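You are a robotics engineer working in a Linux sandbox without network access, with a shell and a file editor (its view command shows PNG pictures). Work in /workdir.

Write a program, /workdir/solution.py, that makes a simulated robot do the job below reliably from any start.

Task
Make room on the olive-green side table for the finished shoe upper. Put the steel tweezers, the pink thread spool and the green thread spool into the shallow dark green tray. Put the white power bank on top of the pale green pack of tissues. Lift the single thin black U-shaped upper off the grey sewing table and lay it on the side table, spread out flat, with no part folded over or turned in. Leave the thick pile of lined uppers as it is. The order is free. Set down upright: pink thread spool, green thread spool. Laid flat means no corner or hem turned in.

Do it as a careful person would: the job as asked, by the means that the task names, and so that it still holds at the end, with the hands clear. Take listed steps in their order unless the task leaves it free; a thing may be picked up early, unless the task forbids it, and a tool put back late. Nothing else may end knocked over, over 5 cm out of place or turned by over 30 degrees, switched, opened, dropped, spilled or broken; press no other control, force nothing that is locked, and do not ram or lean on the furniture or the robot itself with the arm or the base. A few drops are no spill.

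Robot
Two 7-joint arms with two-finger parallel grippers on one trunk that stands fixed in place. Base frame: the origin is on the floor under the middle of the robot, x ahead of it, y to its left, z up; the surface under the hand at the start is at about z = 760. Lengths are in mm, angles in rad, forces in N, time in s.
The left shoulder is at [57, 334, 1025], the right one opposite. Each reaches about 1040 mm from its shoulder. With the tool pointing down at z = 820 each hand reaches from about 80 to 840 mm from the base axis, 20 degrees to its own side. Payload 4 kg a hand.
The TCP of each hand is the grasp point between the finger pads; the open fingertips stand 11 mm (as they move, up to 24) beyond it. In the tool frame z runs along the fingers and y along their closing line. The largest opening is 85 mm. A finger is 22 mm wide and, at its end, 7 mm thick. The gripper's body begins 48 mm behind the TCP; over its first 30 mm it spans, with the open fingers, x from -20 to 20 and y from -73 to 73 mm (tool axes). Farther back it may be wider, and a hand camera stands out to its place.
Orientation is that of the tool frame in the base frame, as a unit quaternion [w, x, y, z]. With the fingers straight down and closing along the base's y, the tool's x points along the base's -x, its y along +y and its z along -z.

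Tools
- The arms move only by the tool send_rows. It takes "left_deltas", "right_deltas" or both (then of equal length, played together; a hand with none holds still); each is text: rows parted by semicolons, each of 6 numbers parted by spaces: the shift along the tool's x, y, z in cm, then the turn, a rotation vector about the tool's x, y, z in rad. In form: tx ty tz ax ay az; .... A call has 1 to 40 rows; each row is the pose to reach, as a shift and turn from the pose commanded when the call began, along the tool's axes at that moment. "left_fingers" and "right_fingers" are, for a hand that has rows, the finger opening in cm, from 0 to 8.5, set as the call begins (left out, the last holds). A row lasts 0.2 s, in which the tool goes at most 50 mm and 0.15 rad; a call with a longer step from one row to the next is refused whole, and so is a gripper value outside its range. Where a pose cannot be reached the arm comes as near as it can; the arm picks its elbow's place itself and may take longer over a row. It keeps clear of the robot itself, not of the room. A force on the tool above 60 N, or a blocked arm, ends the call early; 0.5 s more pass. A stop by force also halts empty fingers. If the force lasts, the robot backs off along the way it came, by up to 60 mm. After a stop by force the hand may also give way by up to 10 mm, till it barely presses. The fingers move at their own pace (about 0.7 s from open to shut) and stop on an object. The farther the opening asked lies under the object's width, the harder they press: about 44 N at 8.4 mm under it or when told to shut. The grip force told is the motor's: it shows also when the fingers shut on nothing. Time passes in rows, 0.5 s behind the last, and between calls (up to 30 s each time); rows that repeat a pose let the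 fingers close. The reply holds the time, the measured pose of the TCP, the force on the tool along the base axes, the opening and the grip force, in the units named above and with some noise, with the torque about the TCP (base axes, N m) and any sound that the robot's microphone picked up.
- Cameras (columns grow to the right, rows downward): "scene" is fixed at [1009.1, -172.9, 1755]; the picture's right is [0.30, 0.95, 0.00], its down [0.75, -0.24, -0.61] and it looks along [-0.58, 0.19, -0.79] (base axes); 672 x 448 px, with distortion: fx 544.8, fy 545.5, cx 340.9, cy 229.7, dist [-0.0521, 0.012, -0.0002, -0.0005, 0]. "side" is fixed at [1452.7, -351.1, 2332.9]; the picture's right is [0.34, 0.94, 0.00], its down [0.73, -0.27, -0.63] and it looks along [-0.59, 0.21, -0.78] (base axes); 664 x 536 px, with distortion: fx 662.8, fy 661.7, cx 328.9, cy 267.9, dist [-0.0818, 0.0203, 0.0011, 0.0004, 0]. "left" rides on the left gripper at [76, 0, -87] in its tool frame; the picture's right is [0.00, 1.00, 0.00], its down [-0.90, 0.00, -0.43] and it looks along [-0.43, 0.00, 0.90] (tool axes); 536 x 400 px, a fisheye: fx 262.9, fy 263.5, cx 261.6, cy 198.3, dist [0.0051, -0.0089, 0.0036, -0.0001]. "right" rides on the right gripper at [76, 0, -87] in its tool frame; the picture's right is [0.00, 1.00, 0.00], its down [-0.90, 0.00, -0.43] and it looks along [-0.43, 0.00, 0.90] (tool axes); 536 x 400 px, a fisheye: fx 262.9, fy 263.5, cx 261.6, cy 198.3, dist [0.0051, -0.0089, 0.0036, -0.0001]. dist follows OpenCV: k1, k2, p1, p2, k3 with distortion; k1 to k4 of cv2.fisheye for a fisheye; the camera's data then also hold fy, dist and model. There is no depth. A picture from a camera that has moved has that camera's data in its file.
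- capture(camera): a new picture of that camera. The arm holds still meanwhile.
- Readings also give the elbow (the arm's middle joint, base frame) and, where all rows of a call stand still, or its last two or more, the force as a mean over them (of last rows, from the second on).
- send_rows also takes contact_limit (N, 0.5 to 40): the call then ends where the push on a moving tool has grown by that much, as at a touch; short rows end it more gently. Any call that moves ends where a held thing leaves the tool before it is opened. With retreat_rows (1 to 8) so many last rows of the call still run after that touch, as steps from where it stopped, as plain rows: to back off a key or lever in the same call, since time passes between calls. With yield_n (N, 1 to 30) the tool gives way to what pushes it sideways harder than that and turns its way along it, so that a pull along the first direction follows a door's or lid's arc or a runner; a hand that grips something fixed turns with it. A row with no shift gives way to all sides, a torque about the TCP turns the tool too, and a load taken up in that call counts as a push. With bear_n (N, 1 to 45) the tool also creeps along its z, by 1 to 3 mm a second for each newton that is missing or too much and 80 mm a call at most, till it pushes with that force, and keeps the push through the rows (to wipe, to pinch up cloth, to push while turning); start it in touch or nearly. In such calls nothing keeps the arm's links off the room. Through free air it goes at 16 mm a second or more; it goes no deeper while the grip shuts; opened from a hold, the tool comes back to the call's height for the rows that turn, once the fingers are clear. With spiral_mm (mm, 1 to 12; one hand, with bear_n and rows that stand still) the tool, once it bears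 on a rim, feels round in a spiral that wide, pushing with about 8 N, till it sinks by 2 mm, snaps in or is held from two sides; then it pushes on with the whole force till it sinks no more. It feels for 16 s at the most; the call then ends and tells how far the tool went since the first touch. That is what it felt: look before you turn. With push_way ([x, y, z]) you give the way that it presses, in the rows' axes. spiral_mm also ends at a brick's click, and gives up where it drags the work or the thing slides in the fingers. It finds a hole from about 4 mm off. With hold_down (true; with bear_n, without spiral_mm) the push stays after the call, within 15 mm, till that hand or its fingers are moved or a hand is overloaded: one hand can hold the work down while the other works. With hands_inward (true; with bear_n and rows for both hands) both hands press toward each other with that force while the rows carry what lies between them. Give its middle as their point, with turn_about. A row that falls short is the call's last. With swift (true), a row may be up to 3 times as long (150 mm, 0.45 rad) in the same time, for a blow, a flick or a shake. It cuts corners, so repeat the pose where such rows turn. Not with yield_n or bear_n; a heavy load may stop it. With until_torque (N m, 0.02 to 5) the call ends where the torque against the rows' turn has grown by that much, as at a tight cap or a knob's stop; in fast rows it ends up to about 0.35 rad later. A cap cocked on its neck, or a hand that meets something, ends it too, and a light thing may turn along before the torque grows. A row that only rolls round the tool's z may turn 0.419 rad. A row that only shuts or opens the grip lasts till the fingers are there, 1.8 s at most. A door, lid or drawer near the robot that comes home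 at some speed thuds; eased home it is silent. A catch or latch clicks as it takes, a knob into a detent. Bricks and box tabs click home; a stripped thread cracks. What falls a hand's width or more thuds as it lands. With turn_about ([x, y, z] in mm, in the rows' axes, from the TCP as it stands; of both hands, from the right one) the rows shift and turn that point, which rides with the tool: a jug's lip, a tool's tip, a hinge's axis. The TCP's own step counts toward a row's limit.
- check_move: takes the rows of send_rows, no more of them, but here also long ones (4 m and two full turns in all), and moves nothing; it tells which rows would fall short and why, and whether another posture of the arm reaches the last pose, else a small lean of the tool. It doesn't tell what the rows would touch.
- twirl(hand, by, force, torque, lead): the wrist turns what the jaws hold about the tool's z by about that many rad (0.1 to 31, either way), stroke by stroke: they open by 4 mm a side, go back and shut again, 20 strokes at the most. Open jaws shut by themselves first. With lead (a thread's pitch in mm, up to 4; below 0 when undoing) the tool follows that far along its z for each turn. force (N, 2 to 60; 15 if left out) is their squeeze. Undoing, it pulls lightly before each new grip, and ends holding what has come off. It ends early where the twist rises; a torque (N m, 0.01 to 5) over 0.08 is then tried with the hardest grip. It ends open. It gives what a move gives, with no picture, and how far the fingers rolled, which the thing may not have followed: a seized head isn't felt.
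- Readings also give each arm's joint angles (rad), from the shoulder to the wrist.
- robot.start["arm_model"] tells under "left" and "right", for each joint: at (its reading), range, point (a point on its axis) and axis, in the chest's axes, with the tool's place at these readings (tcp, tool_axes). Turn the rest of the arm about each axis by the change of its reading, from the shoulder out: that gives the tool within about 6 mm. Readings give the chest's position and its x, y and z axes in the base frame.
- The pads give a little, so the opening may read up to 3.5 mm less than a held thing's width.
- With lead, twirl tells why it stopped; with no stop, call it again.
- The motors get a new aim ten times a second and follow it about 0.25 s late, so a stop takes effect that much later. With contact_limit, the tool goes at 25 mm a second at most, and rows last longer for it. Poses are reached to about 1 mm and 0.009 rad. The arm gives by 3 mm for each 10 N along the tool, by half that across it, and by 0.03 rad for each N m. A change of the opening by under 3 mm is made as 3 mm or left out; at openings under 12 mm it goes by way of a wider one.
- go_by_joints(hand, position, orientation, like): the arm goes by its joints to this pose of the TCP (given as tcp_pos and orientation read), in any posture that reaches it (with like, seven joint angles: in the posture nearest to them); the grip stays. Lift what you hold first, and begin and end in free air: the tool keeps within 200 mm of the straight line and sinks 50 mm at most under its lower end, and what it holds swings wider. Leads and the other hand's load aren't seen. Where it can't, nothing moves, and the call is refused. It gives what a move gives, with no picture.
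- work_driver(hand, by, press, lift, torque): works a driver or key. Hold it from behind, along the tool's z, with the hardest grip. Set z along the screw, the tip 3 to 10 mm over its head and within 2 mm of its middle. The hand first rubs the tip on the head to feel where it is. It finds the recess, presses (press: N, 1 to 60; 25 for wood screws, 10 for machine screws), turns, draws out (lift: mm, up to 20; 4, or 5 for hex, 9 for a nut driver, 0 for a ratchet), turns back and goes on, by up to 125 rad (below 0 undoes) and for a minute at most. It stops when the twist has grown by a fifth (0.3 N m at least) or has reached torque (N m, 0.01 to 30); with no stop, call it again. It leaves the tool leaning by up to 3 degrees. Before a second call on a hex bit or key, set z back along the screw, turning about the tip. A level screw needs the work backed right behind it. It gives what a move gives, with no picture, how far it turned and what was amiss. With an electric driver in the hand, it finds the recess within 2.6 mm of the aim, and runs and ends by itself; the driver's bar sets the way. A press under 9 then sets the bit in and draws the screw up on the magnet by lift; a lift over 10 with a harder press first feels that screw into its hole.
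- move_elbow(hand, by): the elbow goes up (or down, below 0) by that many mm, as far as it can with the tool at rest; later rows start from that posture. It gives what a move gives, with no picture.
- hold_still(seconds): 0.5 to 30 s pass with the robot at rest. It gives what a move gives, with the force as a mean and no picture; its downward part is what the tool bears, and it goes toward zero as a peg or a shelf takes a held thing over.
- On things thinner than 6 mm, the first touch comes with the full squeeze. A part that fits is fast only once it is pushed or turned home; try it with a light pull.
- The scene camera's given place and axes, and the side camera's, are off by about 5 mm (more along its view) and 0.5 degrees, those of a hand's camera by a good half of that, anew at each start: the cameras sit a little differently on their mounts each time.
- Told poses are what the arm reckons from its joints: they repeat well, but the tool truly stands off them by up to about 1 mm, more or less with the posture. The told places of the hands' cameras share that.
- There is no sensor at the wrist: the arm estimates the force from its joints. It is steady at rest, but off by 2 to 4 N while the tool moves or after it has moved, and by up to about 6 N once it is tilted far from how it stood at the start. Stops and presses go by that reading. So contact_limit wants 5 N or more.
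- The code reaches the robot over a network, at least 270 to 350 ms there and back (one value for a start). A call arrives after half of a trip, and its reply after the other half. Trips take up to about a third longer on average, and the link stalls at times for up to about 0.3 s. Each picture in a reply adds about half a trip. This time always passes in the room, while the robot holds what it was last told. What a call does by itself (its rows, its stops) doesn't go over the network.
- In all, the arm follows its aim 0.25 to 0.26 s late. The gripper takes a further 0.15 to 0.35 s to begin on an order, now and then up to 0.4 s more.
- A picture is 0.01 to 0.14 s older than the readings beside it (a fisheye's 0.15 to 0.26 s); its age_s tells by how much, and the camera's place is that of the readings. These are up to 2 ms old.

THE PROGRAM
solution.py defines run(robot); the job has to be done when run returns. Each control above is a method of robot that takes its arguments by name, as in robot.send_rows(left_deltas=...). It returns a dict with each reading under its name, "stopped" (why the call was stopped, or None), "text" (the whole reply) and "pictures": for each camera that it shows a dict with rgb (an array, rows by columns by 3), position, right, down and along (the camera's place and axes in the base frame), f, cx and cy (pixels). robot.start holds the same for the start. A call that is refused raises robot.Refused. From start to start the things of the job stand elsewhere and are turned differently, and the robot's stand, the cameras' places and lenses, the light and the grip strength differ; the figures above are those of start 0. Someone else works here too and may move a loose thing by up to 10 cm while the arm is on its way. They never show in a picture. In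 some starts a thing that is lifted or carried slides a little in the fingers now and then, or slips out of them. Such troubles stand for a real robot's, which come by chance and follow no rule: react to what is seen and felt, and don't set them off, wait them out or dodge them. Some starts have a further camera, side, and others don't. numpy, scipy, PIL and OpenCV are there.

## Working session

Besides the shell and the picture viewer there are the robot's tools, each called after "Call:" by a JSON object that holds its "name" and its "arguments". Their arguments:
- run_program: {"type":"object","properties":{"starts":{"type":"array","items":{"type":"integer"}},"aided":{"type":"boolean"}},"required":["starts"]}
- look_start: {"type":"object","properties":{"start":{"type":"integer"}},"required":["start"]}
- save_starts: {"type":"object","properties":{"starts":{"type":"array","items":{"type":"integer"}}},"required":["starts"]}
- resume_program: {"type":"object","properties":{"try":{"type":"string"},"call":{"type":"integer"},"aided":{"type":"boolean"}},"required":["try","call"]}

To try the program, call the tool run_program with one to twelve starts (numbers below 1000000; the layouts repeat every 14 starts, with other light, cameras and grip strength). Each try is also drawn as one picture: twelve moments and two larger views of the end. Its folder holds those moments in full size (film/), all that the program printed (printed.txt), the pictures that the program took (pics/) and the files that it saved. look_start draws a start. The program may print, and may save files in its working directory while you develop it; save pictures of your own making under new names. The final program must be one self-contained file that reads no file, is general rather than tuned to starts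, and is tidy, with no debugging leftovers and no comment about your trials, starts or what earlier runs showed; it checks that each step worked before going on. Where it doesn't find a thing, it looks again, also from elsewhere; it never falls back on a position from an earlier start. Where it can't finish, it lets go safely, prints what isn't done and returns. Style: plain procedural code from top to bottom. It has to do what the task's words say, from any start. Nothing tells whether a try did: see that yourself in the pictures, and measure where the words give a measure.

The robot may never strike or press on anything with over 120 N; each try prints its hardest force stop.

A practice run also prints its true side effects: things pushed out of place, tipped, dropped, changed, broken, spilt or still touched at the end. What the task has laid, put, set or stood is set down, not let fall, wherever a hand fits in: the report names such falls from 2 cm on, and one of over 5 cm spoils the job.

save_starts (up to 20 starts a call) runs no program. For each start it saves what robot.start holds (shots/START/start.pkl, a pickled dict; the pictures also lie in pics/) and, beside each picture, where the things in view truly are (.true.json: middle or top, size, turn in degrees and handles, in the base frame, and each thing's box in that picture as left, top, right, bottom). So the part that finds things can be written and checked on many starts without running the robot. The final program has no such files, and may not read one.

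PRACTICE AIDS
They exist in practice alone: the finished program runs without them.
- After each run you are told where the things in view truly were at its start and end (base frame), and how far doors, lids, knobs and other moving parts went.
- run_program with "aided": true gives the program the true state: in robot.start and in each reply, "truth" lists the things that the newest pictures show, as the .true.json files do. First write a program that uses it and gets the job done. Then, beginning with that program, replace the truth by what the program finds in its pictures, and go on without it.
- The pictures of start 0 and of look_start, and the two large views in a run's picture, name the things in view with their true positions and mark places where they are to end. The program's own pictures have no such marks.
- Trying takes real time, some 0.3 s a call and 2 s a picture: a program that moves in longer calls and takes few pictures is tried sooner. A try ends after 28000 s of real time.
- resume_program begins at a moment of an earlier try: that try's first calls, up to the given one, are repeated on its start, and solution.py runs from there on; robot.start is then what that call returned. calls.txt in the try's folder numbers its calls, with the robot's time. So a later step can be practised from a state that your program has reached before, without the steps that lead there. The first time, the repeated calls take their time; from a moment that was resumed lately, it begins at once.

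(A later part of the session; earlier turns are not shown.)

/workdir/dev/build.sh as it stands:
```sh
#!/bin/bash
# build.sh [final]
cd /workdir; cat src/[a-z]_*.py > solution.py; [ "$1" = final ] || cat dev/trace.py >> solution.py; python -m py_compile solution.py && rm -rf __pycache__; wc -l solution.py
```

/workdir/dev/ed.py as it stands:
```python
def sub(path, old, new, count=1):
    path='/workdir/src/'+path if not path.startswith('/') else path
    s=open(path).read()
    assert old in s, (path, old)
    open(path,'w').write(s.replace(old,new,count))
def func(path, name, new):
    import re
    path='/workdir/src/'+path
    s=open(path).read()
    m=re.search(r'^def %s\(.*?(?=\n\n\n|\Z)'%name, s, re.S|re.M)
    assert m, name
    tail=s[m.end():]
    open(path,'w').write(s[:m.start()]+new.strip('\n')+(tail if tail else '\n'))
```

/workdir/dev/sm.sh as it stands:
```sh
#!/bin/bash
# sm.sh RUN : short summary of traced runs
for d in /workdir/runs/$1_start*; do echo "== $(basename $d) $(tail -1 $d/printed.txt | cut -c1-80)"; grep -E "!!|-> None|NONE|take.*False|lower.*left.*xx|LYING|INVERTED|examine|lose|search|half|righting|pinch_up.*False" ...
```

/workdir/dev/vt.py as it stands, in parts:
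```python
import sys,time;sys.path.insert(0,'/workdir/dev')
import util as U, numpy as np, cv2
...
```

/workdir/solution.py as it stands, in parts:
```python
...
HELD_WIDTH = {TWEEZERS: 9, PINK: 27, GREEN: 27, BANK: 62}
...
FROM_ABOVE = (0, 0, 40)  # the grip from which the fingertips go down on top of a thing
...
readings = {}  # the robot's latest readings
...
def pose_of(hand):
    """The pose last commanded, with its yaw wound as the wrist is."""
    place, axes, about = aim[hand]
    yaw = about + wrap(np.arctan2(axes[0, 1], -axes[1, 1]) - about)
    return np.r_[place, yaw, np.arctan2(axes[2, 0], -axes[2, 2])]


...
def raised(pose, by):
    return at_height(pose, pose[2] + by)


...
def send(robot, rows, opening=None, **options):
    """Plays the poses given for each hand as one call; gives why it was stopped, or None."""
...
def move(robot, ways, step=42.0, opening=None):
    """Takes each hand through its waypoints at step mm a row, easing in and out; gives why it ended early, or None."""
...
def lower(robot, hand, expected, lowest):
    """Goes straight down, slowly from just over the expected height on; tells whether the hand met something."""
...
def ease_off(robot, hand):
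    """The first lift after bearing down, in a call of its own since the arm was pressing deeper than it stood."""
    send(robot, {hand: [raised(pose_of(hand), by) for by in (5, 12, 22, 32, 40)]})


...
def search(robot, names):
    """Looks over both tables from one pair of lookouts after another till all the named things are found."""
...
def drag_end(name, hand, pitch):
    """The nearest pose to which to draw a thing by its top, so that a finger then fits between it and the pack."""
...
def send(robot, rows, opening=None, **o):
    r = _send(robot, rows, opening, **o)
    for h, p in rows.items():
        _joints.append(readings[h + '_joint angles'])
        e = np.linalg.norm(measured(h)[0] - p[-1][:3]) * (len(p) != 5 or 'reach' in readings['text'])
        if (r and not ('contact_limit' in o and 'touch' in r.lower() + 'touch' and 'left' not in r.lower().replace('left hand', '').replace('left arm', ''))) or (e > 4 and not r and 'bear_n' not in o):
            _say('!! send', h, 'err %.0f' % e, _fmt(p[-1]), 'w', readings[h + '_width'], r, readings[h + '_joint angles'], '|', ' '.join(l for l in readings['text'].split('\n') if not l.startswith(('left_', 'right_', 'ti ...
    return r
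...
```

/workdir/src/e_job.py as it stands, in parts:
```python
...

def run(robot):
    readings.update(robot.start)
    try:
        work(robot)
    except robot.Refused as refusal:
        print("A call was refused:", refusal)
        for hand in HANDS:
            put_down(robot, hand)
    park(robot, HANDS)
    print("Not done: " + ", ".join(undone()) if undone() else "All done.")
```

Call:
{"name": "run_program", "arguments": {"starts": [51,93,85,90,88,92], "aided": true}}

```text
start 51: the program ran to its end; ended at 410 s after 170 calls; force stops 0; side effects: none; picture: runs/027_start51/film.png
truly, at the start (base frame, mm): tweezers middle [282.0, 77.0, 764.0], turned 132.0 degrees; bobbin tray middle [336.0, -360.0, 765.0], turned -87.0 degrees; thread spool middle [402.0, 379.0, 781.0], turned -174.0 degrees; thread spool middle [538.0, 70.0, 781.0], turned 5.0 degrees; power bank middle [334.0, 221.0, 770.0], turned -139.0 degrees; pack of tissues middle [411.0, -526.0, 772.0], turned -90.0 degrees; shoe upper middle [574.0, -166.0, 762.0], its own corners [[463.0, -103.0, 762.0], [459.0, -258.0, 762.0], [727.0, -266.0, 762.0], [631.0, 7.0, 762.0]], 100% lying open; side table top [470.0, 350.0, 760.0], turned -90.0 degrees
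truly, at the end (base frame, mm): tweezers middle [311.0, -358.0, 768.0], turned 91.0 degrees; bobbin tray middle [335.0, -360.0, 765.0], turned -87.0 degrees; thread spool middle [353.0, -323.0, 785.0], turned -125.0 degrees; thread spool middle [357.0, -394.0, 785.0], turned 106.0 degrees; power bank middle [410.0, -522.0, 794.0], turned 1.0 degrees; pack of tissues middle [411.0, -526.0, 772.0], turned -90.0 degrees; shoe upper middle [476.0, 362.0, 762.0], its own corners [[377.0, 282.0, 762.0], [513.0, 222.0, 762.0], [629.0, 464.0, 762.0], [332.0, 478.0, 762.0]], 100% lying open; side table top [470.0, 350.0, 760.0], turned -90.0 degrees; foot pressure screw middle [448.0, -637.0, 1019.0], turned to 135.0 degrees (shut 0.0, open 270.0); pre-tension nut middle [363.0, -675.0, 980.0], turned to 135.0 degrees (shut 0.0, open 270.0); foot lifter middle [489.0, -620.0, 862.0], turned to -0.0 degrees (shut 0.0, open 80.0); winder spindle middle [450.0, -825.0, 996.0], turned to 0.0 degrees (shut 0.0, open 360.0); winder latch middle [433.0, -862.0, 1003.0], turned to 0.0 degrees (shut 0.0, open 48.0); presser foot middle [439.0, -638.0, 784.0], slid to -0.0 (shut 0.0, open 13.0); slide plate middle [430.0, -598.0, 760.0], slid to 0.1 (shut 0.0, open 45.0); stitch length dial middle [359.0, -862.0, 892.0], turned to 90.0 degrees (shut 0.0, open 180.0)
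truly, parts that move: foot pressure screw turns from 0 (shut) to 270 (open) degrees: 135 at the start, 135 to 135 on the way, 135 at the end; foot lifter turns from 0 (shut) to 80 (open) degrees: -0 at the start, -0 to -0 on the way, -0 at the end; slide plate slides from 0 (shut) to 45 (open) mm: 0 at the start, 0 to 0.1 on the way, 0.1 at the end; presser foot slides from 0 (shut) to 13 (open) mm: -0 at the start, -0 to -0 on the way, -0 at the end; pre-tension nut turns from 0 (shut) to 270 (open) degrees: 135 at the start, 135 to 135 on the way, 135 at the end; needle bar slides from 0 (shut) to 31 (open) mm: 0 at the start, 0 to 0 on the way, 0 at the end; winder spindle turns from 0 (shut) to 360 (open) degrees: 0 at the start, 0 to 0 on the way, 0 at the end; winder latch turns from 0 (shut) to 48 (open) degrees: 0 at the start, 0 to 0 on the way, 0 at the end
All done.

start 93: the program ran to its end; ended at 332 s after 140 calls; force stops 0; side effects: none; picture: runs/027_start93/film.png
truly, at the start (base frame, mm): tweezers middle [282.0, 77.0, 764.0], turned 132.0 degrees; bobbin tray middle [336.0, -360.0, 765.0], turned -87.0 degrees; thread spool middle [402.0, 379.0, 781.0], turned -174.0 degrees; thread spool middle [538.0, 70.0, 781.0], turned 5.0 degrees; power bank middle [334.0, 221.0, 770.0], turned -139.0 degrees; pack of tissues middle [411.0, -526.0, 772.0], turned -90.0 degrees; shoe upper middle [574.0, -166.0, 762.0], its own corners [[463.0, -103.0, 762.0], [459.0, -258.0, 762.0], [727.0, -266.0, 762.0], [631.0, 7.0, 762.0]], 100% lying open; side table top [470.0, 350.0, 760.0], turned -90.0 degrees
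truly, at the end (base frame, mm): tweezers middle [314.0, -358.0, 768.0], turned 94.0 degrees; bobbin tray middle [335.0, -361.0, 765.0], turned -87.0 degrees; thread spool middle [352.0, -325.0, 785.0], turned 114.0 degrees; thread spool middle [358.0, -396.0, 785.0], turned -47.0 degrees; power bank middle [412.0, -524.0, 794.0], turned 0.0 degrees; pack of tissues middle [411.0, -526.0, 772.0], turned -90.0 degrees; shoe upper middle [476.0, 348.0, 762.0], its own corners [[375.0, 269.0, 762.0], [512.0, 207.0, 762.0], [630.0, 448.0, 762.0], [335.0, 466.0, 762.0]], 100% lying open; side table top [470.0, 350.0, 760.0], turned -90.0 degrees; foot pressure screw middle [448.0, -637.0, 1019.0], turned to 135.0 degrees (shut 0.0, open 270.0); pre-tension nut middle [363.0, -675.0, 980.0], turned to 135.0 degrees (shut 0.0, open 270.0); foot lifter middle [489.0, -620.0, 862.0], turned to -0.0 degrees (shut 0.0, open 80.0); winder spindle middle [450.0, -825.0, 996.0], turned to 0.0 degrees (shut 0.0, open 360.0); winder latch middle [433.0, -862.0, 1003.0], turned to 0.0 degrees (shut 0.0, open 48.0); presser foot middle [439.0, -638.0, 784.0], slid to -0.0 (shut 0.0, open 13.0); slide plate middle [430.0, -597.0, 760.0], slid to 0.0 (shut 0.0, open 45.0); seam key middle [456.0, -925.0, 1025.0], slid to -0.0 (shut 0.0, open 3.0)
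truly, parts that move: foot pressure screw turns from 0 (shut) to 270 (open) degrees: 135 at the start, 135 to 135 on the way, 135 at the end; foot lifter turns from 0 (shut) to 80 (open) degrees: -0 at the start, -0 to -0 on the way, -0 at the end; slide plate slides from 0 (shut) to 45 (open) mm: 0 at the start, 0 to 0 on the way, 0 at the end; presser foot slides from 0 (shut) to 13 (open) mm: -0 at the start, -0 to -0 on the way, -0 at the end; pre-tension nut turns from 0 (shut) to 270 (open) degrees: 135 at the start, 135 to 135 on the way, 135 at the end; tension nut turns from 0 (shut) to 270 (open) degrees: 135 at the start, 135 to 135 on the way, 135 at the end; needle bar slides from 0 (shut) to 31 (open) mm: 0 at the start, 0 to 0 on the way, 0 at the end; winder spindle turns from 0 (shut) to 360 (open) degrees: 0 at the start, 0 to 0 on the way, 0 at the end
All done.

start 85: the program ran to its end; ended at 319 s after 124 calls; force stops 0; side effects: none; picture: runs/027_start85/film.png
truly, at the start (base frame, mm): tweezers middle [407.0, 301.0, 764.0], turned -120.0 degrees; bobbin tray middle [323.0, -171.0, 765.0], turned -47.0 degrees; thread spool middle [252.0, 352.0, 781.0], turned 52.0 degrees; thread spool middle [624.0, 166.0, 781.0], turned -172.0 degrees; power bank middle [452.0, 145.0, 770.0], turned -118.0 degrees; pack of tissues middle [325.0, -517.0, 772.0], turned 93.0 degrees; shoe upper middle [574.0, -166.0, 762.0], its own corners [[463.0, -103.0, 762.0], [459.0, -258.0, 762.0], [727.0, -266.0, 762.0], [631.0, 7.0, 762.0]], 100% lying open; side table top [470.0, 350.0, 760.0], turned -90.0 degrees
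truly, at the end (base frame, mm): tweezers middle [309.0, -188.0, 768.0], turned 134.0 degrees; bobbin tray middle [323.0, -172.0, 765.0], turned -46.0 degrees; thread spool middle [315.0, -134.0, 785.0], turned -15.0 degrees; thread spool middle [361.0, -185.0, 785.0], turned 145.0 degrees; power bank middle [325.0, -511.0, 794.0], turned 3.0 degrees; pack of tissues middle [325.0, -517.0, 772.0], turned 93.0 degrees; shoe upper middle [475.0, 351.0, 762.0], its own corners [[375.0, 272.0, 762.0], [514.0, 211.0, 762.0], [627.0, 454.0, 762.0], [334.0, 468.0, 762.0]], 100% lying open; side table top [470.0, 350.0, 760.0], turned -90.0 degrees; foot pressure screw middle [448.0, -637.0, 1019.0], turned to 135.0 degrees (shut 0.0, open 270.0); pre-tension nut middle [363.0, -675.0, 980.0], turned to 135.0 degrees (shut 0.0, open 270.0); foot lifter middle [489.0, -620.0, 862.0], turned to -0.0 degrees (shut 0.0, open 80.0); winder spindle middle [450.0, -825.0, 996.0], turned to 0.0 degrees (shut 0.0, open 360.0); winder latch middle [433.0, -862.0, 1003.0], turned to 0.0 degrees (shut 0.0, open 48.0); presser foot middle [439.0, -638.0, 784.0], slid to -0.0 (shut 0.0, open 13.0); slide plate middle [430.0, -598.0, 760.0], slid to -0.0 (shut 0.0, open 45.0); stitch length dial middle [359.0, -862.0, 892.0], turned to 90.0 degrees (shut 0.0, open 180.0)
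truly, parts that move: foot pressure screw turns from 0 (shut) to 270 (open) degrees: 135 at the start, 135 to 135 on the way, 135 at the end; foot lifter turns from 0 (shut) to 80 (open) degrees: -0 at the start, -0 to -0 on the way, -0 at the end; pre-tension nut turns from 0 (shut) to 270 (open) degrees: 135 at the start, 135 to 135 on the way, 135 at the end; winder spindle turns from 0 (shut) to 360 (open) degrees: 0 at the start, 0 to 0 on the way, 0 at the end; presser foot slides from 0 (shut) to 13 (open) mm: -0 at the start, -0 to -0 on the way, -0 at the end; winder latch turns from 0 (shut) to 48 (open) degrees: 0 at the start, 0 to 0 on the way, 0 at the end; slide plate slides from 0 (shut) to 45 (open) mm: -0 at the start, -0 to -0 on the way, -0 at the end; needle bar slides from 0 (shut) to 31 (open) mm: 0 at the start, 0 to 0 on the way, 0 at the end
All done.

start 90: the program ran to its end; ended at 248 s after 99 calls; force stops 0; side effects: none; picture: runs/027_start90/film.png
truly, at the start (base frame, mm): tweezers middle [401.0, 119.0, 764.0], turned -124.0 degrees; bobbin tray middle [305.0, -135.0, 765.0], turned -41.0 degrees; thread spool middle [427.0, 554.0, 781.0], turned 140.0 degrees; thread spool middle [306.0, 377.0, 781.0], turned -50.0 degrees; power bank middle [295.0, 82.0, 770.0], turned 25.0 degrees; pack of tissues middle [264.0, -517.0, 772.0], turned -10.0 degrees; shoe upper middle [574.0, -166.0, 762.0], its own corners [[463.0, -103.0, 762.0], [459.0, -258.0, 762.0], [727.0, -266.0, 762.0], [631.0, 7.0, 762.0]], 100% lying open; side table top [470.0, 350.0, 760.0], turned -90.0 degrees
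truly, at the end (base frame, mm): tweezers middle [290.0, -153.0, 768.0], turned 141.0 degrees; bobbin tray middle [305.0, -135.0, 765.0], turned -41.0 degrees; thread spool middle [293.0, -99.0, 785.0], turned 49.0 degrees; thread spool middle [348.0, -145.0, 785.0], turned -73.0 degrees; power bank middle [267.0, -517.0, 794.0], turned 171.0 degrees; pack of tissues middle [264.0, -517.0, 772.0], turned -10.0 degrees; shoe upper middle [475.0, 349.0, 762.0], its own corners [[374.0, 271.0, 762.0], [509.0, 208.0, 762.0], [630.0, 448.0, 762.0], [334.0, 467.0, 762.0]], 100% lying open; side table top [470.0, 350.0, 760.0], turned -90.0 degrees; foot pressure screw middle [448.0, -637.0, 1019.0], turned to 135.0 degrees (shut 0.0, open 270.0); pre-tension nut middle [363.0, -675.0, 980.0], turned to 135.0 degrees (shut 0.0, open 270.0); foot lifter middle [489.0, -620.0, 862.0], turned to -0.0 degrees (shut 0.0, open 80.0); winder spindle middle [450.0, -825.0, 996.0], turned to 0.0 degrees (shut 0.0, open 360.0); winder latch middle [433.0, -862.0, 1003.0], turned to 0.0 degrees (shut 0.0, open 48.0); presser foot middle [439.0, -638.0, 784.0], slid to -0.0 (shut 0.0, open 13.0); slide plate middle [430.0, -598.0, 760.0], slid to -0.0 (shut 0.0, open 45.0)
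truly, parts that move: foot pressure screw turns from 0 (shut) to 270 (open) degrees: 135 at the start, 135 to 135 on the way, 135 at the end; foot lifter turns from 0 (shut) to 80 (open) degrees: -0 at the start, -0 to -0 on the way, -0 at the end; slide plate slides from 0 (shut) to 45 (open) mm: -0 at the start, -0 to -0 on the way, -0 at the end; presser foot slides from 0 (shut) to 13 (open) mm: -0 at the start, -0 to -0 on the way, -0 at the end; pre-tension nut turns from 0 (shut) to 270 (open) degrees: 135 at the start, 135 to 135 on the way, 135 at the end; tension nut turns from 0 (shut) to 270 (open) degrees: 135 at the start, 135 to 135 on the way, 135 at the end; needle bar slides from 0 (shut) to 31 (open) mm: 0 at the start, 0 to 0 on the way, 0 at the end; winder spindle turns from 0 (shut) to 360 (open) degrees: 0 at the start, 0 to 0 on the way, 0 at the end
All done.

start 88: the program ran to its end; ended at 294 s after 112 calls; force stops 0; side effects: none; picture: runs/027_start88/film.png
truly, at the start (base frame, mm): tweezers middle [438.0, 439.0, 764.0], turned -91.0 degrees; bobbin tray middle [383.0, -306.0, 765.0], turned -128.0 degrees; thread spool middle [517.0, 184.0, 781.0], turned -69.0 degrees; thread spool middle [493.0, 343.0, 781.0], turned -178.0 degrees; power bank middle [432.0, 171.0, 770.0], turned -91.0 degrees; pack of tissues middle [486.0, -508.0, 772.0], turned -75.0 degrees; shoe upper middle [674.0, -166.0, 762.0], its own corners [[563.0, -103.0, 762.0], [559.0, -258.0, 762.0], [827.0, -266.0, 762.0], [731.0, 7.0, 762.0]], 100% lying open; side table top [570.0, 350.0, 760.0], turned -90.0 degrees
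truly, at the end (base frame, mm): tweezers middle [366.0, -291.0, 768.0], turned -128.0 degrees; bobbin tray middle [383.0, -306.0, 765.0], turned -128.0 degrees; thread spool middle [418.0, -291.0, 785.0], turned -95.0 degrees; thread spool middle [377.0, -344.0, 785.0], turned 117.0 degrees; power bank middle [482.0, -499.0, 794.0], turned -74.0 degrees; pack of tissues middle [486.0, -508.0, 772.0], turned -75.0 degrees; shoe upper middle [573.0, 351.0, 762.0], its own corners [[473.0, 272.0, 762.0], [610.0, 210.0, 762.0], [726.0, 451.0, 762.0], [433.0, 469.0, 762.0]], 100% lying open; side table top [570.0, 350.0, 760.0], turned -90.0 degrees; foot pressure screw middle [548.0, -637.0, 1019.0], turned to 135.0 degrees (shut 0.0, open 270.0); take-up lever middle [491.0, -647.0, 969.0], turned to 0.0 degrees (shut 0.0, open 45.0); pre-tension nut middle [463.0, -675.0, 980.0], turned to 135.0 degrees (shut 0.0, open 270.0); tension nut middle [471.0, -674.0, 877.0], turned to 135.0 degrees (shut 0.0, open 270.0); foot lifter middle [589.0, -620.0, 862.0], turned to -0.0 degrees (shut 0.0, open 80.0); winder spindle middle [550.0, -825.0, 996.0], turned to 0.0 degrees (shut 0.0, open 360.0); winder latch middle [533.0, -862.0, 1003.0], turned to 0.0 degrees (shut 0.0, open 48.0); presser foot middle [539.0, -638.0, 784.0], slid to -0.0 (shut 0.0, open 13.0)
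truly, parts that move: foot pressure screw turns from 0 (shut) to 270 (open) degrees: 135 at the start, 135 to 135 on the way, 135 at the end; take-up lever turns from 0 (shut) to 45 (open) degrees: 0 at the start, 0 to 0 on the way, 0 at the end; pre-tension nut turns from 0 (shut) to 270 (open) degrees: 135 at the start, 135 to 135 on the way, 135 at the end; foot lifter turns from 0 (shut) to 80 (open) degrees: -0 at the start, -0 to -0 on the way, -0 at the end; presser foot slides from 0 (shut) to 13 (open) mm: -0 at the start, -0 to -0 on the way, -0 at the end; slide plate slides from 0 (shut) to 45 (open) mm: -0 at the start, -0 to -0 on the way, -0 at the end; tension nut turns from 0 (shut) to 270 (open) degrees: 135 at the start, 135 to 135 on the way, 135 at the end; needle bar slides from 0 (shut) to 31 (open) mm: 0 at the start, 0 to 0 on the way, 0 at the end
All done.

start 92: the program ran to its end; ended at 277 s after 110 calls; force stops 0; side effects: none; picture: runs/027_start92/film.png
truly, at the start (base frame, mm): tweezers middle [641.0, 230.0, 764.0], turned -56.0 degrees; bobbin tray middle [421.0, -80.0, 765.0], turned 147.0 degrees; thread spool middle [455.0, 260.0, 781.0], turned -93.0 degrees; thread spool middle [676.0, 369.0, 781.0], turned -140.0 degrees; power bank middle [366.0, 300.0, 770.0], turned 108.0 degrees; pack of tissues middle [484.0, -455.0, 772.0], turned 114.0 degrees; shoe upper middle [674.0, -116.0, 762.0], its own corners [[563.0, -53.0, 762.0], [559.0, -208.0, 762.0], [827.0, -216.0, 762.0], [731.0, 57.0, 762.0]], 100% lying open; side table top [570.0, 400.0, 760.0], turned -90.0 degrees
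truly, at the end (base frame, mm): tweezers middle [413.0, -99.0, 768.0], turned -34.0 degrees; bobbin tray middle [422.0, -81.0, 765.0], turned 148.0 degrees; thread spool middle [401.0, -46.0, 785.0], turned -119.0 degrees; thread spool middle [464.0, -85.0, 785.0], turned 171.0 degrees; power bank middle [481.0, -445.0, 794.0], turned 113.0 degrees; pack of tissues middle [484.0, -455.0, 772.0], turned 114.0 degrees; shoe upper middle [574.0, 407.0, 762.0], its own corners [[476.0, 326.0, 762.0], [614.0, 267.0, 762.0], [726.0, 511.0, 762.0], [431.0, 522.0, 762.0]], 100% lying open; side table top [570.0, 400.0, 760.0], turned -90.0 degrees; pre-tension nut middle [463.0, -625.0, 980.0], turned to 135.0 degrees (shut 0.0, open 270.0); foot pressure screw middle [548.0, -587.0, 1019.0], turned to 135.0 degrees (shut 0.0, open 270.0); winder spindle middle [550.0, -775.0, 996.0], turned to 0.0 degrees (shut 0.0, open 360.0); foot lifter middle [589.0, -570.0, 862.0], turned to -0.0 degrees (shut 0.0, open 80.0); winder latch middle [533.0, -812.0, 1003.0], turned to 0.0 degrees (shut 0.0, open 48.0); presser foot middle [539.0, -588.0, 784.0], slid to -0.0 (shut 0.0, open 13.0); stitch length dial middle [459.0, -812.0, 892.0], turned to 90.0 degrees (shut 0.0, open 180.0); slide plate middle [530.0, -548.0, 760.0], slid to -0.0 (shut 0.0, open 45.0)
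truly, parts that move: foot pressure screw turns from 0 (shut) to 270 (open) degrees: 135 at the start, 135 to 135 on the way, 135 at the end; pre-tension nut turns from 0 (shut) to 270 (open) degrees: 135 at the start, 135 to 135 on the way, 135 at the end; foot lifter turns from 0 (shut) to 80 (open) degrees: -0 at the start, -0 to -0 on the way, -0 at the end; tension nut turns from 0 (shut) to 270 (open) degrees: 135 at the start, 135 to 135 on the way, 135 at the end; take-up lever turns from 0 (shut) to 45 (open) degrees: 0 at the start, 0 to 0 on the way, 0 at the end; presser foot slides from 0 (shut) to 13 (open) mm: -0 at the start, -0 to -0 on the way, -0 at the end; slide plate slides from 0 (shut) to 45 (open) mm: -0 at the start, -0 to -0 on the way, -0 at the end; needle bar slides from 0 (shut) to 31 (open) mm: 0 at the start, 0 to 0 on the way, 0 at the end
All done.
```

```bash
cd /workdir; dev/sm.sh 027 200 20; cat runs/027_start51/out.txt | cut -c1-170 | sed -n 1,200p | grep -v "^.*  spot <" | head -90
```

```text
== 027_start51 All done.
   9.1 straighten  left (430 370 1090 0 0) -> None
  17.7 straighten  right (430 -240 1090 0 0) -> None
  22.5   spot  <pink s 403,384 yaw 0 INVERTED s0.93 v1.00> err +1 +4
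 122.8 !! send right err 0 [538 72 855 0.70 -0.00] w 0.0 stopped in row 6 (right hand): the held thing left the tool; the commanded pose is now the measured one [0.52, 0.955, -0.422, 1.031, 0.365, 1.2
 122.8 take  right green spool [539 72 797 0.70 0.00] -> False | z 855.4 w 0.0 F [2.4, -1.3, 0.4]
 129.4   spot  <green  550,48 yaw 120 LYING s1.00 v1.00> err -1 +2 tilt 90
 149.2 !! send left err 416 [355 -235 857 -0.99 0.20] w 0.0 stopped in row 8 (left hand): the held thing left the tool; the commanded pose is now the measured one [0.431, 0.319, -0.052, 2.251, 0.192, 
 149.2 carry  left pink spool [403 379 799 0.13 0.20] final_drop -> None | z 856.5 w 0.0 F [2.2, 0.1, -0.2]
 156.0   spot  <pink s 344,196 yaw 136 LYING s1.00 v0.94> err +1 -0 tilt 90
 159.7   spot  <pink s 342,196 yaw 141 LYING s1.00 v1.00> err -0 -0 tilt 90
 162.7   spot  <pink s 344,196 yaw 139 LYING s1.00 v1.00> err +1 -0 tilt 90
 162.7 approach  pink spool -> (58.7 left [344 196 787 -0.72 0.00] halfway_drop)
 176.0 carry  left pink spool [344 196 787 -0.72 0.00] halfway_drop -> [326 22 787 -2.16 0.00] | z 844.5 w 16.6 F [0.9, 1.1, 0.7]
 188.1   spot  <pink s 326,21 yaw 59 LYING s1.00 v1.00> err -1 -1 tilt 90
 191.0   spot  <pink s 327,23 yaw 61 LYING s0.98 v1.00> err +0 +1 tilt 90
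 202.7   spot  <pink s 325,22 yaw 53 LYING s1.00 v1.00> err -2 +0 tilt 90
 202.7 approach  pink spool -> (50.6 right [329 28 789 0.93 -0.55] righting_drop)
 216.7 carry  right pink spool [329 28 789 0.93 -0.55] righting_drop -> [447 7 788 1.64 1.02] | z 847.4 w 16.6 F [1.6, 1.0, -0.6]
 263.2   spot  <green  552,48 yaw 120 LYING s1.00 v1.00> err +1 +1 tilt 90
 263.2 approach  green spool -> (43.1 right [555 42 789 -1.05 -0.55] righting_drop)
== 027_start85 All done.
   8.7 straighten  left (430 370 1090 0 0) -> None
  17.4 straighten  right (430 -240 1090 0 0) -> None
  56.1 take  left tweezers [407 302 785 1.07 0.00] -> False | z 785.1 w 0.0 F [0.7, -0.8, 0.7]
 120.2 !! send right err 0 [455 144 840 -0.49 0.00] w 51.5 stopped in row 6 (right hand): the held thing left the tool; the commanded pose is now the measured one [0.827, 0.915, -0.103, 1.098, 0.089, 
 120.2 take  right power bank [454 144 782 -0.49 0.00] -> False | z 839.5 w 51.5 F [0.6, 1.1, -1.0]
 247.6 examine <shoe u 577,-165 yaw 20 s0.96 v1.00> flat True gap 6 toe 0.96 true [574.0, -166.0, 762.0] open 1.0 top 762.0
 302.8 examine <shoe u 476,356 yaw 87 s0.99 v1.00> flat True gap 6 toe 0.99 true [475.0, 351.0, 762.0] open 1.0 top 766.0
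== 027_start88 All done.
   8.1 straighten  left (430 370 1090 0 0) -> None
  17.0 straighten  right (430 -240 1090 0 0) -> None
  53.1 take  right power bank [434 170 782 -0.02 0.00] -> False | z 789.5 w 85.7 F [0.6, -0.8, 2.0]
  69.4   spot  <green  491,350 yaw 107 LYING s0.96 v0.71> err -2 +7
 223.7 examine <shoe u 676,-166 yaw 20 s0.96 v1.00> flat True gap 5 toe 0.96 true [674.0, -166.0, 762.0] open 1.0 top 762.0
 278.9 examine <shoe u 574,354 yaw 87 s0.99 v1.00> flat True gap 6 toe 0.99 true [573.0, 351.0, 762.0] open 1.0 top 766.0
== 027_start90 All done.
   8.2 straighten  left (430 370 1090 0 0) -> None
  16.6 straighten  right (430 -240 1090 0 0) -> None
 178.1 examine <shoe u 577,-168 yaw 20 s0.96 v1.00> flat True gap 5 toe 0.96 true [574.0, -166.0, 762.0] open 1.0 top 762.0
 232.4 examine <shoe u 476,351 yaw 87 s0.98 v1.00> flat True gap 7 toe 0.98 true [475.0, 349.0, 762.0] open 1.0 top 766.0
== 027_start92 All done.
   7.8 straighten  left (430 370 1090 0 0) -> None
  16.3 straighten  right (430 -240 1090 0 0) -> None
 165.1 take  left pink spool [455 260 797 -0.44 0.00] -> False | z 796.8 w 0.0 F [-0.9, -0.6, -0.4]
 205.6 examine <shoe u 676,-115 yaw 19 s0.96 v1.00> flat True gap 6 toe 0.96 true [674.0, -116.0, 762.0] open 1.0 top 762.0
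 261.5 examine <shoe u 573,409 yaw 87 s0.98 v1.00> flat True gap 7 toe 0.98 true [574.0, 407.0, 762.0] open 1.0 top 766.0
== 027_start93 All done.
   8.1 straighten  left (430 370 1090 0 0) -> None
  17.0 straighten  right (430 -240 1090 0 0) -> None
  54.9 take  right tweezers [283 75 785 -0.82 0.00] -> False | z 785.3 w 0.0 F [0.6, 1.0, 2.1]
  81.2 !! send right err 251 [318 -363 843 -1.52 0.00] w 0.0 stopped in row 8 (right hand): the held thing left the tool; the commanded pose is now the measured one [0.777, 0.401, 0.133, 2.14, -0.099,
  81.2 carry  right tweezers [338 82 785 -0.82 0.00] final_drop -> None | z 843.5 w 0.0 F [0.6, 1.4, 0.6]
  87.8   spot NONE tweezers <tweeze 338,-70 yaw 117 s0.64 v0.97> true [328.0, -55.0, 764.0]
 264.4 examine <shoe u 576,-166 yaw 20 s0.96 v1.00> flat True gap 4 toe 0.96 true [574.0, -166.0, 762.0] open 1.0 top 762.0
 317.6 examine <shoe u 477,352 yaw 87 s0.98 v1.00> flat True gap 6 toe 0.98 true [476.0, 348.0, 762.0] open 1.0 top 766.0
   9.1 straighten  left (430 370 1090 0 0) -> None
  17.7 straighten  right (430 -240 1090 0 0) -> None
  19.3 look#0 left [430 370 1090 0.00 -0.00]
  19.3 look#1 right [430 -240 1090 -0.00 -0.00]
  22.5 look#2 left [600 370 1090 0.00 0.20]
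  22.5 look#3 right [600 -200 1090 -0.00 0.20]
  22.5   spot  <tray 340,-356 yaw 93 s0.91 v1.00> err +4 +4
  22.5   spot  <pack o 414,-520 yaw 0 s0.83 v1.00> err +3 +6
  22.5   spot  <shoe u 576,-163 yaw 19 s0.95 v1.00> err +2 +3 open 1.0 top 762.0
  22.5   spot  <tweeze 286,78 yaw 134 s0.60 v1.00> err +4 +2
  22.5   spot  <pink s 403,384 yaw 0 INVERTED s0.93 v1.00> err +1 +4
  22.5   spot  <green  540,74 yaw 0 s0.99 v1.00> err +2 +4
  22.5   spot  <power  336,224 yaw 133 s0.87 v1.00> err +2 +4
  46.5 look#4 right [336 225 889 -0.83 0.00]
  46.5   spot  <power  336,220 yaw 131 s0.83 v1.00> err +2 -0
  46.5   spot  <tweeze 290,81 yaw 131 s0.81 v1.00> err +8 +4
  46.5 approach  power bank -> (37.7 right [336 220 782 -0.85 0.00] final_drop)
  52.4 lower  right 773.0 782.0 -> False | z 781.8 w 85.3 F [2.5, -0.2, 1.1]
  56.7 take  right power bank [336 220 782 -0.85 0.00] -> True | z 840.6 w 61.9 F [2.9, 0.1, 0.3]
  63.7 look#5 right [415 -520 840 1.57 -0.00]
  63.7   spot  <pack o 410,-520 yaw 2 s0.91 v0.58> err -1 +6
  63.7 carry  right power bank [336 220 782 -0.85 0.00] final_drop -> [410 -520 806 1.60 0.00] | z 839.3 w 61.9 F [2.9, 0.0, -2.6]
  69.0 lower  right 806.0 770.0 -> True | z 806.8 w 61.9 F [1.0, 0.0, 1.0]
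  74.4 look#6 right [410 -520 890 1.60 -0.00]
  74.4   spot  <power  409,-519 yaw 92 hi s0.86 v1.00> err -1 +3
  74.4   spot  <pack o 408,-523 yaw 0 s0.64 v0.93> err -3 +3
  80.1 look#7 right [290 81 891 2.28 0.00]
  80.1   spot  <tweeze 281,75 yaw 131 s0.94 v1.00> err -1 -2
  80.1 approach  tweezers -> (51.6 right [281 75 785 2.28 0.00] final_drop)
  87.4 lower  right 785.2 779.2 -> True | z 783.7 w 29.9 F [1.3, 0.5, 1.6]
  92.5 take  right tweezers [281 75 785 2.28 0.00] -> True | z 843.2 w 8.6 F [1.6, 1.5, 0.9]
  96.8 look#8 right [318 -358 844 1.62 -0.00]
  96.8   spot  <tray 334,-359 yaw 91 s0.98 v0.68> err -2 +1
  96.8 carry  right tweezers [281 75 785 2.28 0.00] final_drop -> [312 -360 787 1.59 0.00] | z 844.7 w 8.6 F [1.7, 0.3, 0.0]
 103.1 lower  right 787.2 770.0 -> True | z 789.3 w 8.6 F [4.3, -0.7, 0.3]
 108.7 look#9 right [312 -359 890 1.59 0.00]
 108.7   spot  <tweeze 309,-360 yaw 93 s0.95 v1.00> err -2 -2
 108.7   spot  <tray 333,-359 yaw 93 s0.97 v1.00> err -2 +1
 113.9 look#10 right [540 74 890 0.70 -0.00]
 113.9   spot  <green  539,72 yaw 0 s1.00 v1.00> err +1 +2
 113.9 approach  green spool -> (63.1 right [539 72 797 0.70 0.00] final_drop)
 119.1 lower  right 787.9 796.9 -> False | z 797.1 w 60.5 F [3.5, 0.3, 1.0]
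 122.8 !! send right err 0 [538 72 855 0.70 -0.00] w 0.0 stopped in row 6 (right hand): the held thing left the tool; the commanded pose is now the measured one [0.52, 0.
 122.8 take  right green spool [539 72 797 0.70 0.00] -> False | z 855.4 w 0.0 F [2.4, -1.3, 0.4]
 129.4 look#11 right [538 72 890 0.70 0.00]
 129.4   spot  <green  550,48 yaw 120 LYING s1.00 v1.00> err -1 +2 tilt 90
 129.4 top_end view <green  550,48 yaw 120 LYING s1.00 v1.00> -> None
 137.5 look#12 left [404 380 890 0.13 0.20]
 137.5   spot  <pink s 403,379 yaw 0 s0.99 v1.00> err +1 +0
 137.5 approach  pink spool -> (54.2 left [403 379 799 0.13 0.20] final_drop)
 142.9 lower  left 789.6 798.6 -> False | z 798.5 w 60.5 F [0.1, 0.6, -0.1]
 146.9 take  left pink spool [403 379 799 0.13 0.20] -> True | z 857.2 w 27.4 F [0.0, 0.0, -2.5]
 149.2 !! send left err 416 [355 -235 857 -0.99 0.20] w 0.0 stopped in row 8 (left hand): the held thing left the tool; the commanded pose is now the measured one [0.431,
 149.2 carry  left pink spool [403 379 799 0.13 0.20] final_drop -> None | z 856.5 w 0.0 F [2.2, 0.1, -0.2]
 156.0 look#13 left [386 180 890 -0.23 0.20]
 156.0   spot  <pink s 344,196 yaw 136 LYING s1.00 v0.94> err +1 -0 tilt 90
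 156.0 top_end view <pink s 344,196 yaw 136 LYING s1.00 v0.94> -> None
 159.7 look#14 left [349 191 890 -0.77 -0.55]
 159.7   spot  <pink s 342,196 yaw 141 LYING s1.00 v1.00> err -0 -0 tilt 90
 159.7 top_end view <pink s 342,196 yaw 141 LYING s1.00 v1.00> -> 8.7
 162.7 look#15 left [342 196 890 -0.68 -0.00]
 162.7   spot  <pink s 344,196 yaw 139 LYING s1.00 v1.00> err +1 -0 tilt 90
 162.7 top_end view <pink s 344,196 yaw 139 LYING s1.00 v1.00> -> None
 162.7 approach  pink spool -> (58.7 left [344 196 787 -0.72 0.00] halfway_drop)
 168.4 lower  left 777.9 786.9 -> False | z 787.0 w 60.1 F [1.1, -0.1, -1.7]
 172.4 take  left pink spool [344 196 787 -0.72 0.00] -> True | z 845.3 w 16.6 F [-1.5, 1.3, 0.0]
 176.0 carry  left pink spool [344 196 787 -0.72 0.00] halfway_drop -> [326 22 787 -2.16 0.00] | z 844.5 w 16.6 F [0.9, 1.1, 0.7]
 182.0 lower  left 786.9 770.0 -> True | z 786.7 w 16.6 F [-0.4, -0.3, -0.3]
 188.1 look#16 left [326 22 890 -2.16 -0.00]
 188.1   spot  <pink s 326,21 yaw 59 LYING s1.00 v1.00> err -1 -1 tilt 90
 188.1 top_end view <pink s 326,21 yaw 59 LYING s1.00 v1.00> -> None
 191.0 look#17 left [323 14 890 -2.12 -0.55]
 191.0   spot  <pink s 327,23 yaw 61 LYING s0.98 v1.00> err +0 +1 tilt 90
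 191.0 top_end view <pink s 327,23 yaw 61 LYING s0.98 v1.00> -> 7.4
 202.7 look#18 right [330 29 890 1.07 -0.55]
 202.7   spot  <pink s 325,22 yaw 53 LYING s1.00 v1.00> err -2 +0 tilt 90
 202.7 top_end view <pink s 325,22 yaw 53 LYING s1.00 v1.00> -> 0.9
 202.7 approach  pink spool -> (50.6 right [329 28 789 0.93 -0.55] righting_drop)
 208.2 lower  right 780.2 789.2 -> False | z 789.8 w 60.1 F [1.3, -0.8, 3.5]
 212.2 take  right pink spool [329 28 789 0.93 -0.55] -> True | z 847.8 w 16.6 F [1.4, 0.7, 2.5]
 216.7 carry  right pink spool [329 28 789 0.93 -0.55] righting_drop -> [447 7 788 1.64 1.02] | z 847.4 w 16.6 F [1.6, 1.0, -0.6]
 222.5 lower  right 788.0 770.0 -> True | z 791.0 w 16.6 F [3.2, 0.7, 2.0]
 229.5 look#19 right [448 7 890 1.64 0.00]
 229.5   spot  <pink s 442,25 yaw 0 s0.99 v1.00> err -2 +2
 233.2 look#20 right [442 25 890 0.75 -0.00]
 233.2   spot  <pink s 444,25 yaw 0 s0.99 v1.00> err +0 +2
 233.2 approach  pink spool -> (63.5 right [444 25 797 0.75 0.00] final_drop)
 238.4 lower  right 787.9 796.9 -> False | z 796.8 w 60.5 F [2.0, -0.1, 0.7]
 242.2 take  right pink spool [444 25 797 0.75 0.00] -> True | z 855.6 w 27.4 F [2.7, -0.8, -0.3]
 246.0 look#21 right [347 -324 855 0.03 0.00]
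```

```bash
cd /workdir; dev/build.sh final; python - <<'EOF'
import ast,re,collections
s=open('/workdir/solution.py').read()
t=ast.parse(s)
names=collections.Counter(n.id for n in ast.walk(t) if isinstance(n,ast.Name) and isinstance(n.ctx,ast.Load))
for n in t.body:
    if isinstance(n,ast.FunctionDef):
        if not names[n.name] and n.name!='run': print('unused func',n.name)
        loads={x.id for x in ast.walk(n) if isinstance(x,ast.Name) and isinstance(x.ctx,ast.Load)}
        stores={x.id for x in ast.walk(n) if isinstance(x,ast.Name) and isinstance(x.ctx,ast.Store)}|{a.arg for a in n.args.args}
        u=stores-loads-{'_'}
        if u: print(n.name,'unused locals',u)
    elif isinstance(n,ast.Assign):
        for x in ast.walk(n):
            if isinstance(x,ast.Name) and isinstance(x.ctx,ast.Store) and not names[x.id]: print('unused',x.id)
print(max(len(l) for l in s.split('\n')))
for i,l in enumerate(s.split('\n')):
    if re.search(r'start|trial|run |runs|debug|truth|open\(|print',l): print(i+1,l[:150])
EOF
python -m pyflakes solution.py 2>&1 | head; python -m pycodestyle --max-line-length=120 solution.py 2>&1 | head
```

```text
1335 solution.py
120
137     """How far points lie outside a thing's footprint; negative inside."""
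279     if name.startswith("by "):
624         print(f"The {hand} arm keeps its posture: {refusal}")
760     first = {hand: make_view(hand, robot.start["pictures"][hand]) for hand in HANDS}
1085 def drag(robot, hand, name, start):
1087     end = drag_end(name, hand, start[4])[1]
1088     if move(robot, {hand: [raised(start, 20)]}, 25, HELD_WIDTH[name] / 2):
1090     if lower(robot, hand, start[2], start[2] - FROM_ABOVE[2]):
1091         way = np.r_[end[:2] - start[:2], 0, 0, 0]
1212     """Where to pinch the upper so that the fold runs across it: (pose, the side that it will hang on), or None.
1327     readings.update(robot.start)
1331         print("A call was refused:", refusal)
1335     print("Not done: " + ", ".join(undone()) if undone() else "All done.")
python3.13: No module named pyflakes
python3.13: No module named pycodestyle
```

```bash
cd /workdir; cat > /tmp/e2.py <<'EOF'
import sys; sys.path.insert(0,'/workdir/dev')
from ed import *
func('e_job.py','drag','''
def drag(robot, hand, name, touch):
    """Bears down on a thing with the fingertips and draws it along the table."""
    end = drag_end(name, hand, touch[4])[1]
    if move(robot, {hand: [raised(touch, 20)]}, 25, HELD_WIDTH[name] / 2):
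        return
    if lower(robot, hand, touch[2], touch[2] - FROM_ABOVE[2]):
        way = np.r_[end[:2] - touch[:2], 0, 0, 0]
        send(robot, {hand: [pose_of(hand) + share * way for share in np.linspace(0, 1, 16)]}, bear_n=8)
        ease_off(robot, hand)
''')
sub('e_job.py','''def run(robot):
    readings.update(robot.start)
''','''def run(robot):
    for record in (readings, aim, mounts, olive, things, ruled_out, set_by_hand):
        record.clear()
    readings.update(robot.start)
''')
EOF
python /tmp/e2.py; dev/build.sh final; tail -22 solution.py; cp solution.py dev/final_v1.py
```

```text
1337 solution.py
        clear_side_table(robot)
        if side_table_clear():
            move_upper(robot)
        for holder in (PACK, TRAY):
            if holder in things:
                inspect(robot, holder)
        if not undone():
            return


def run(robot):
    for record in (readings, aim, mounts, olive, things, ruled_out, set_by_hand):
        record.clear()
    readings.update(robot.start)
    try:
        work(robot)
    except robot.Refused as refusal:
        print("A call was refused:", refusal)
        for hand in HANDS:
            put_down(robot, hand)
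    park(robot, HANDS)
    print("Not done: " + ", ".join(undone()) if undone() else "All done.")
```

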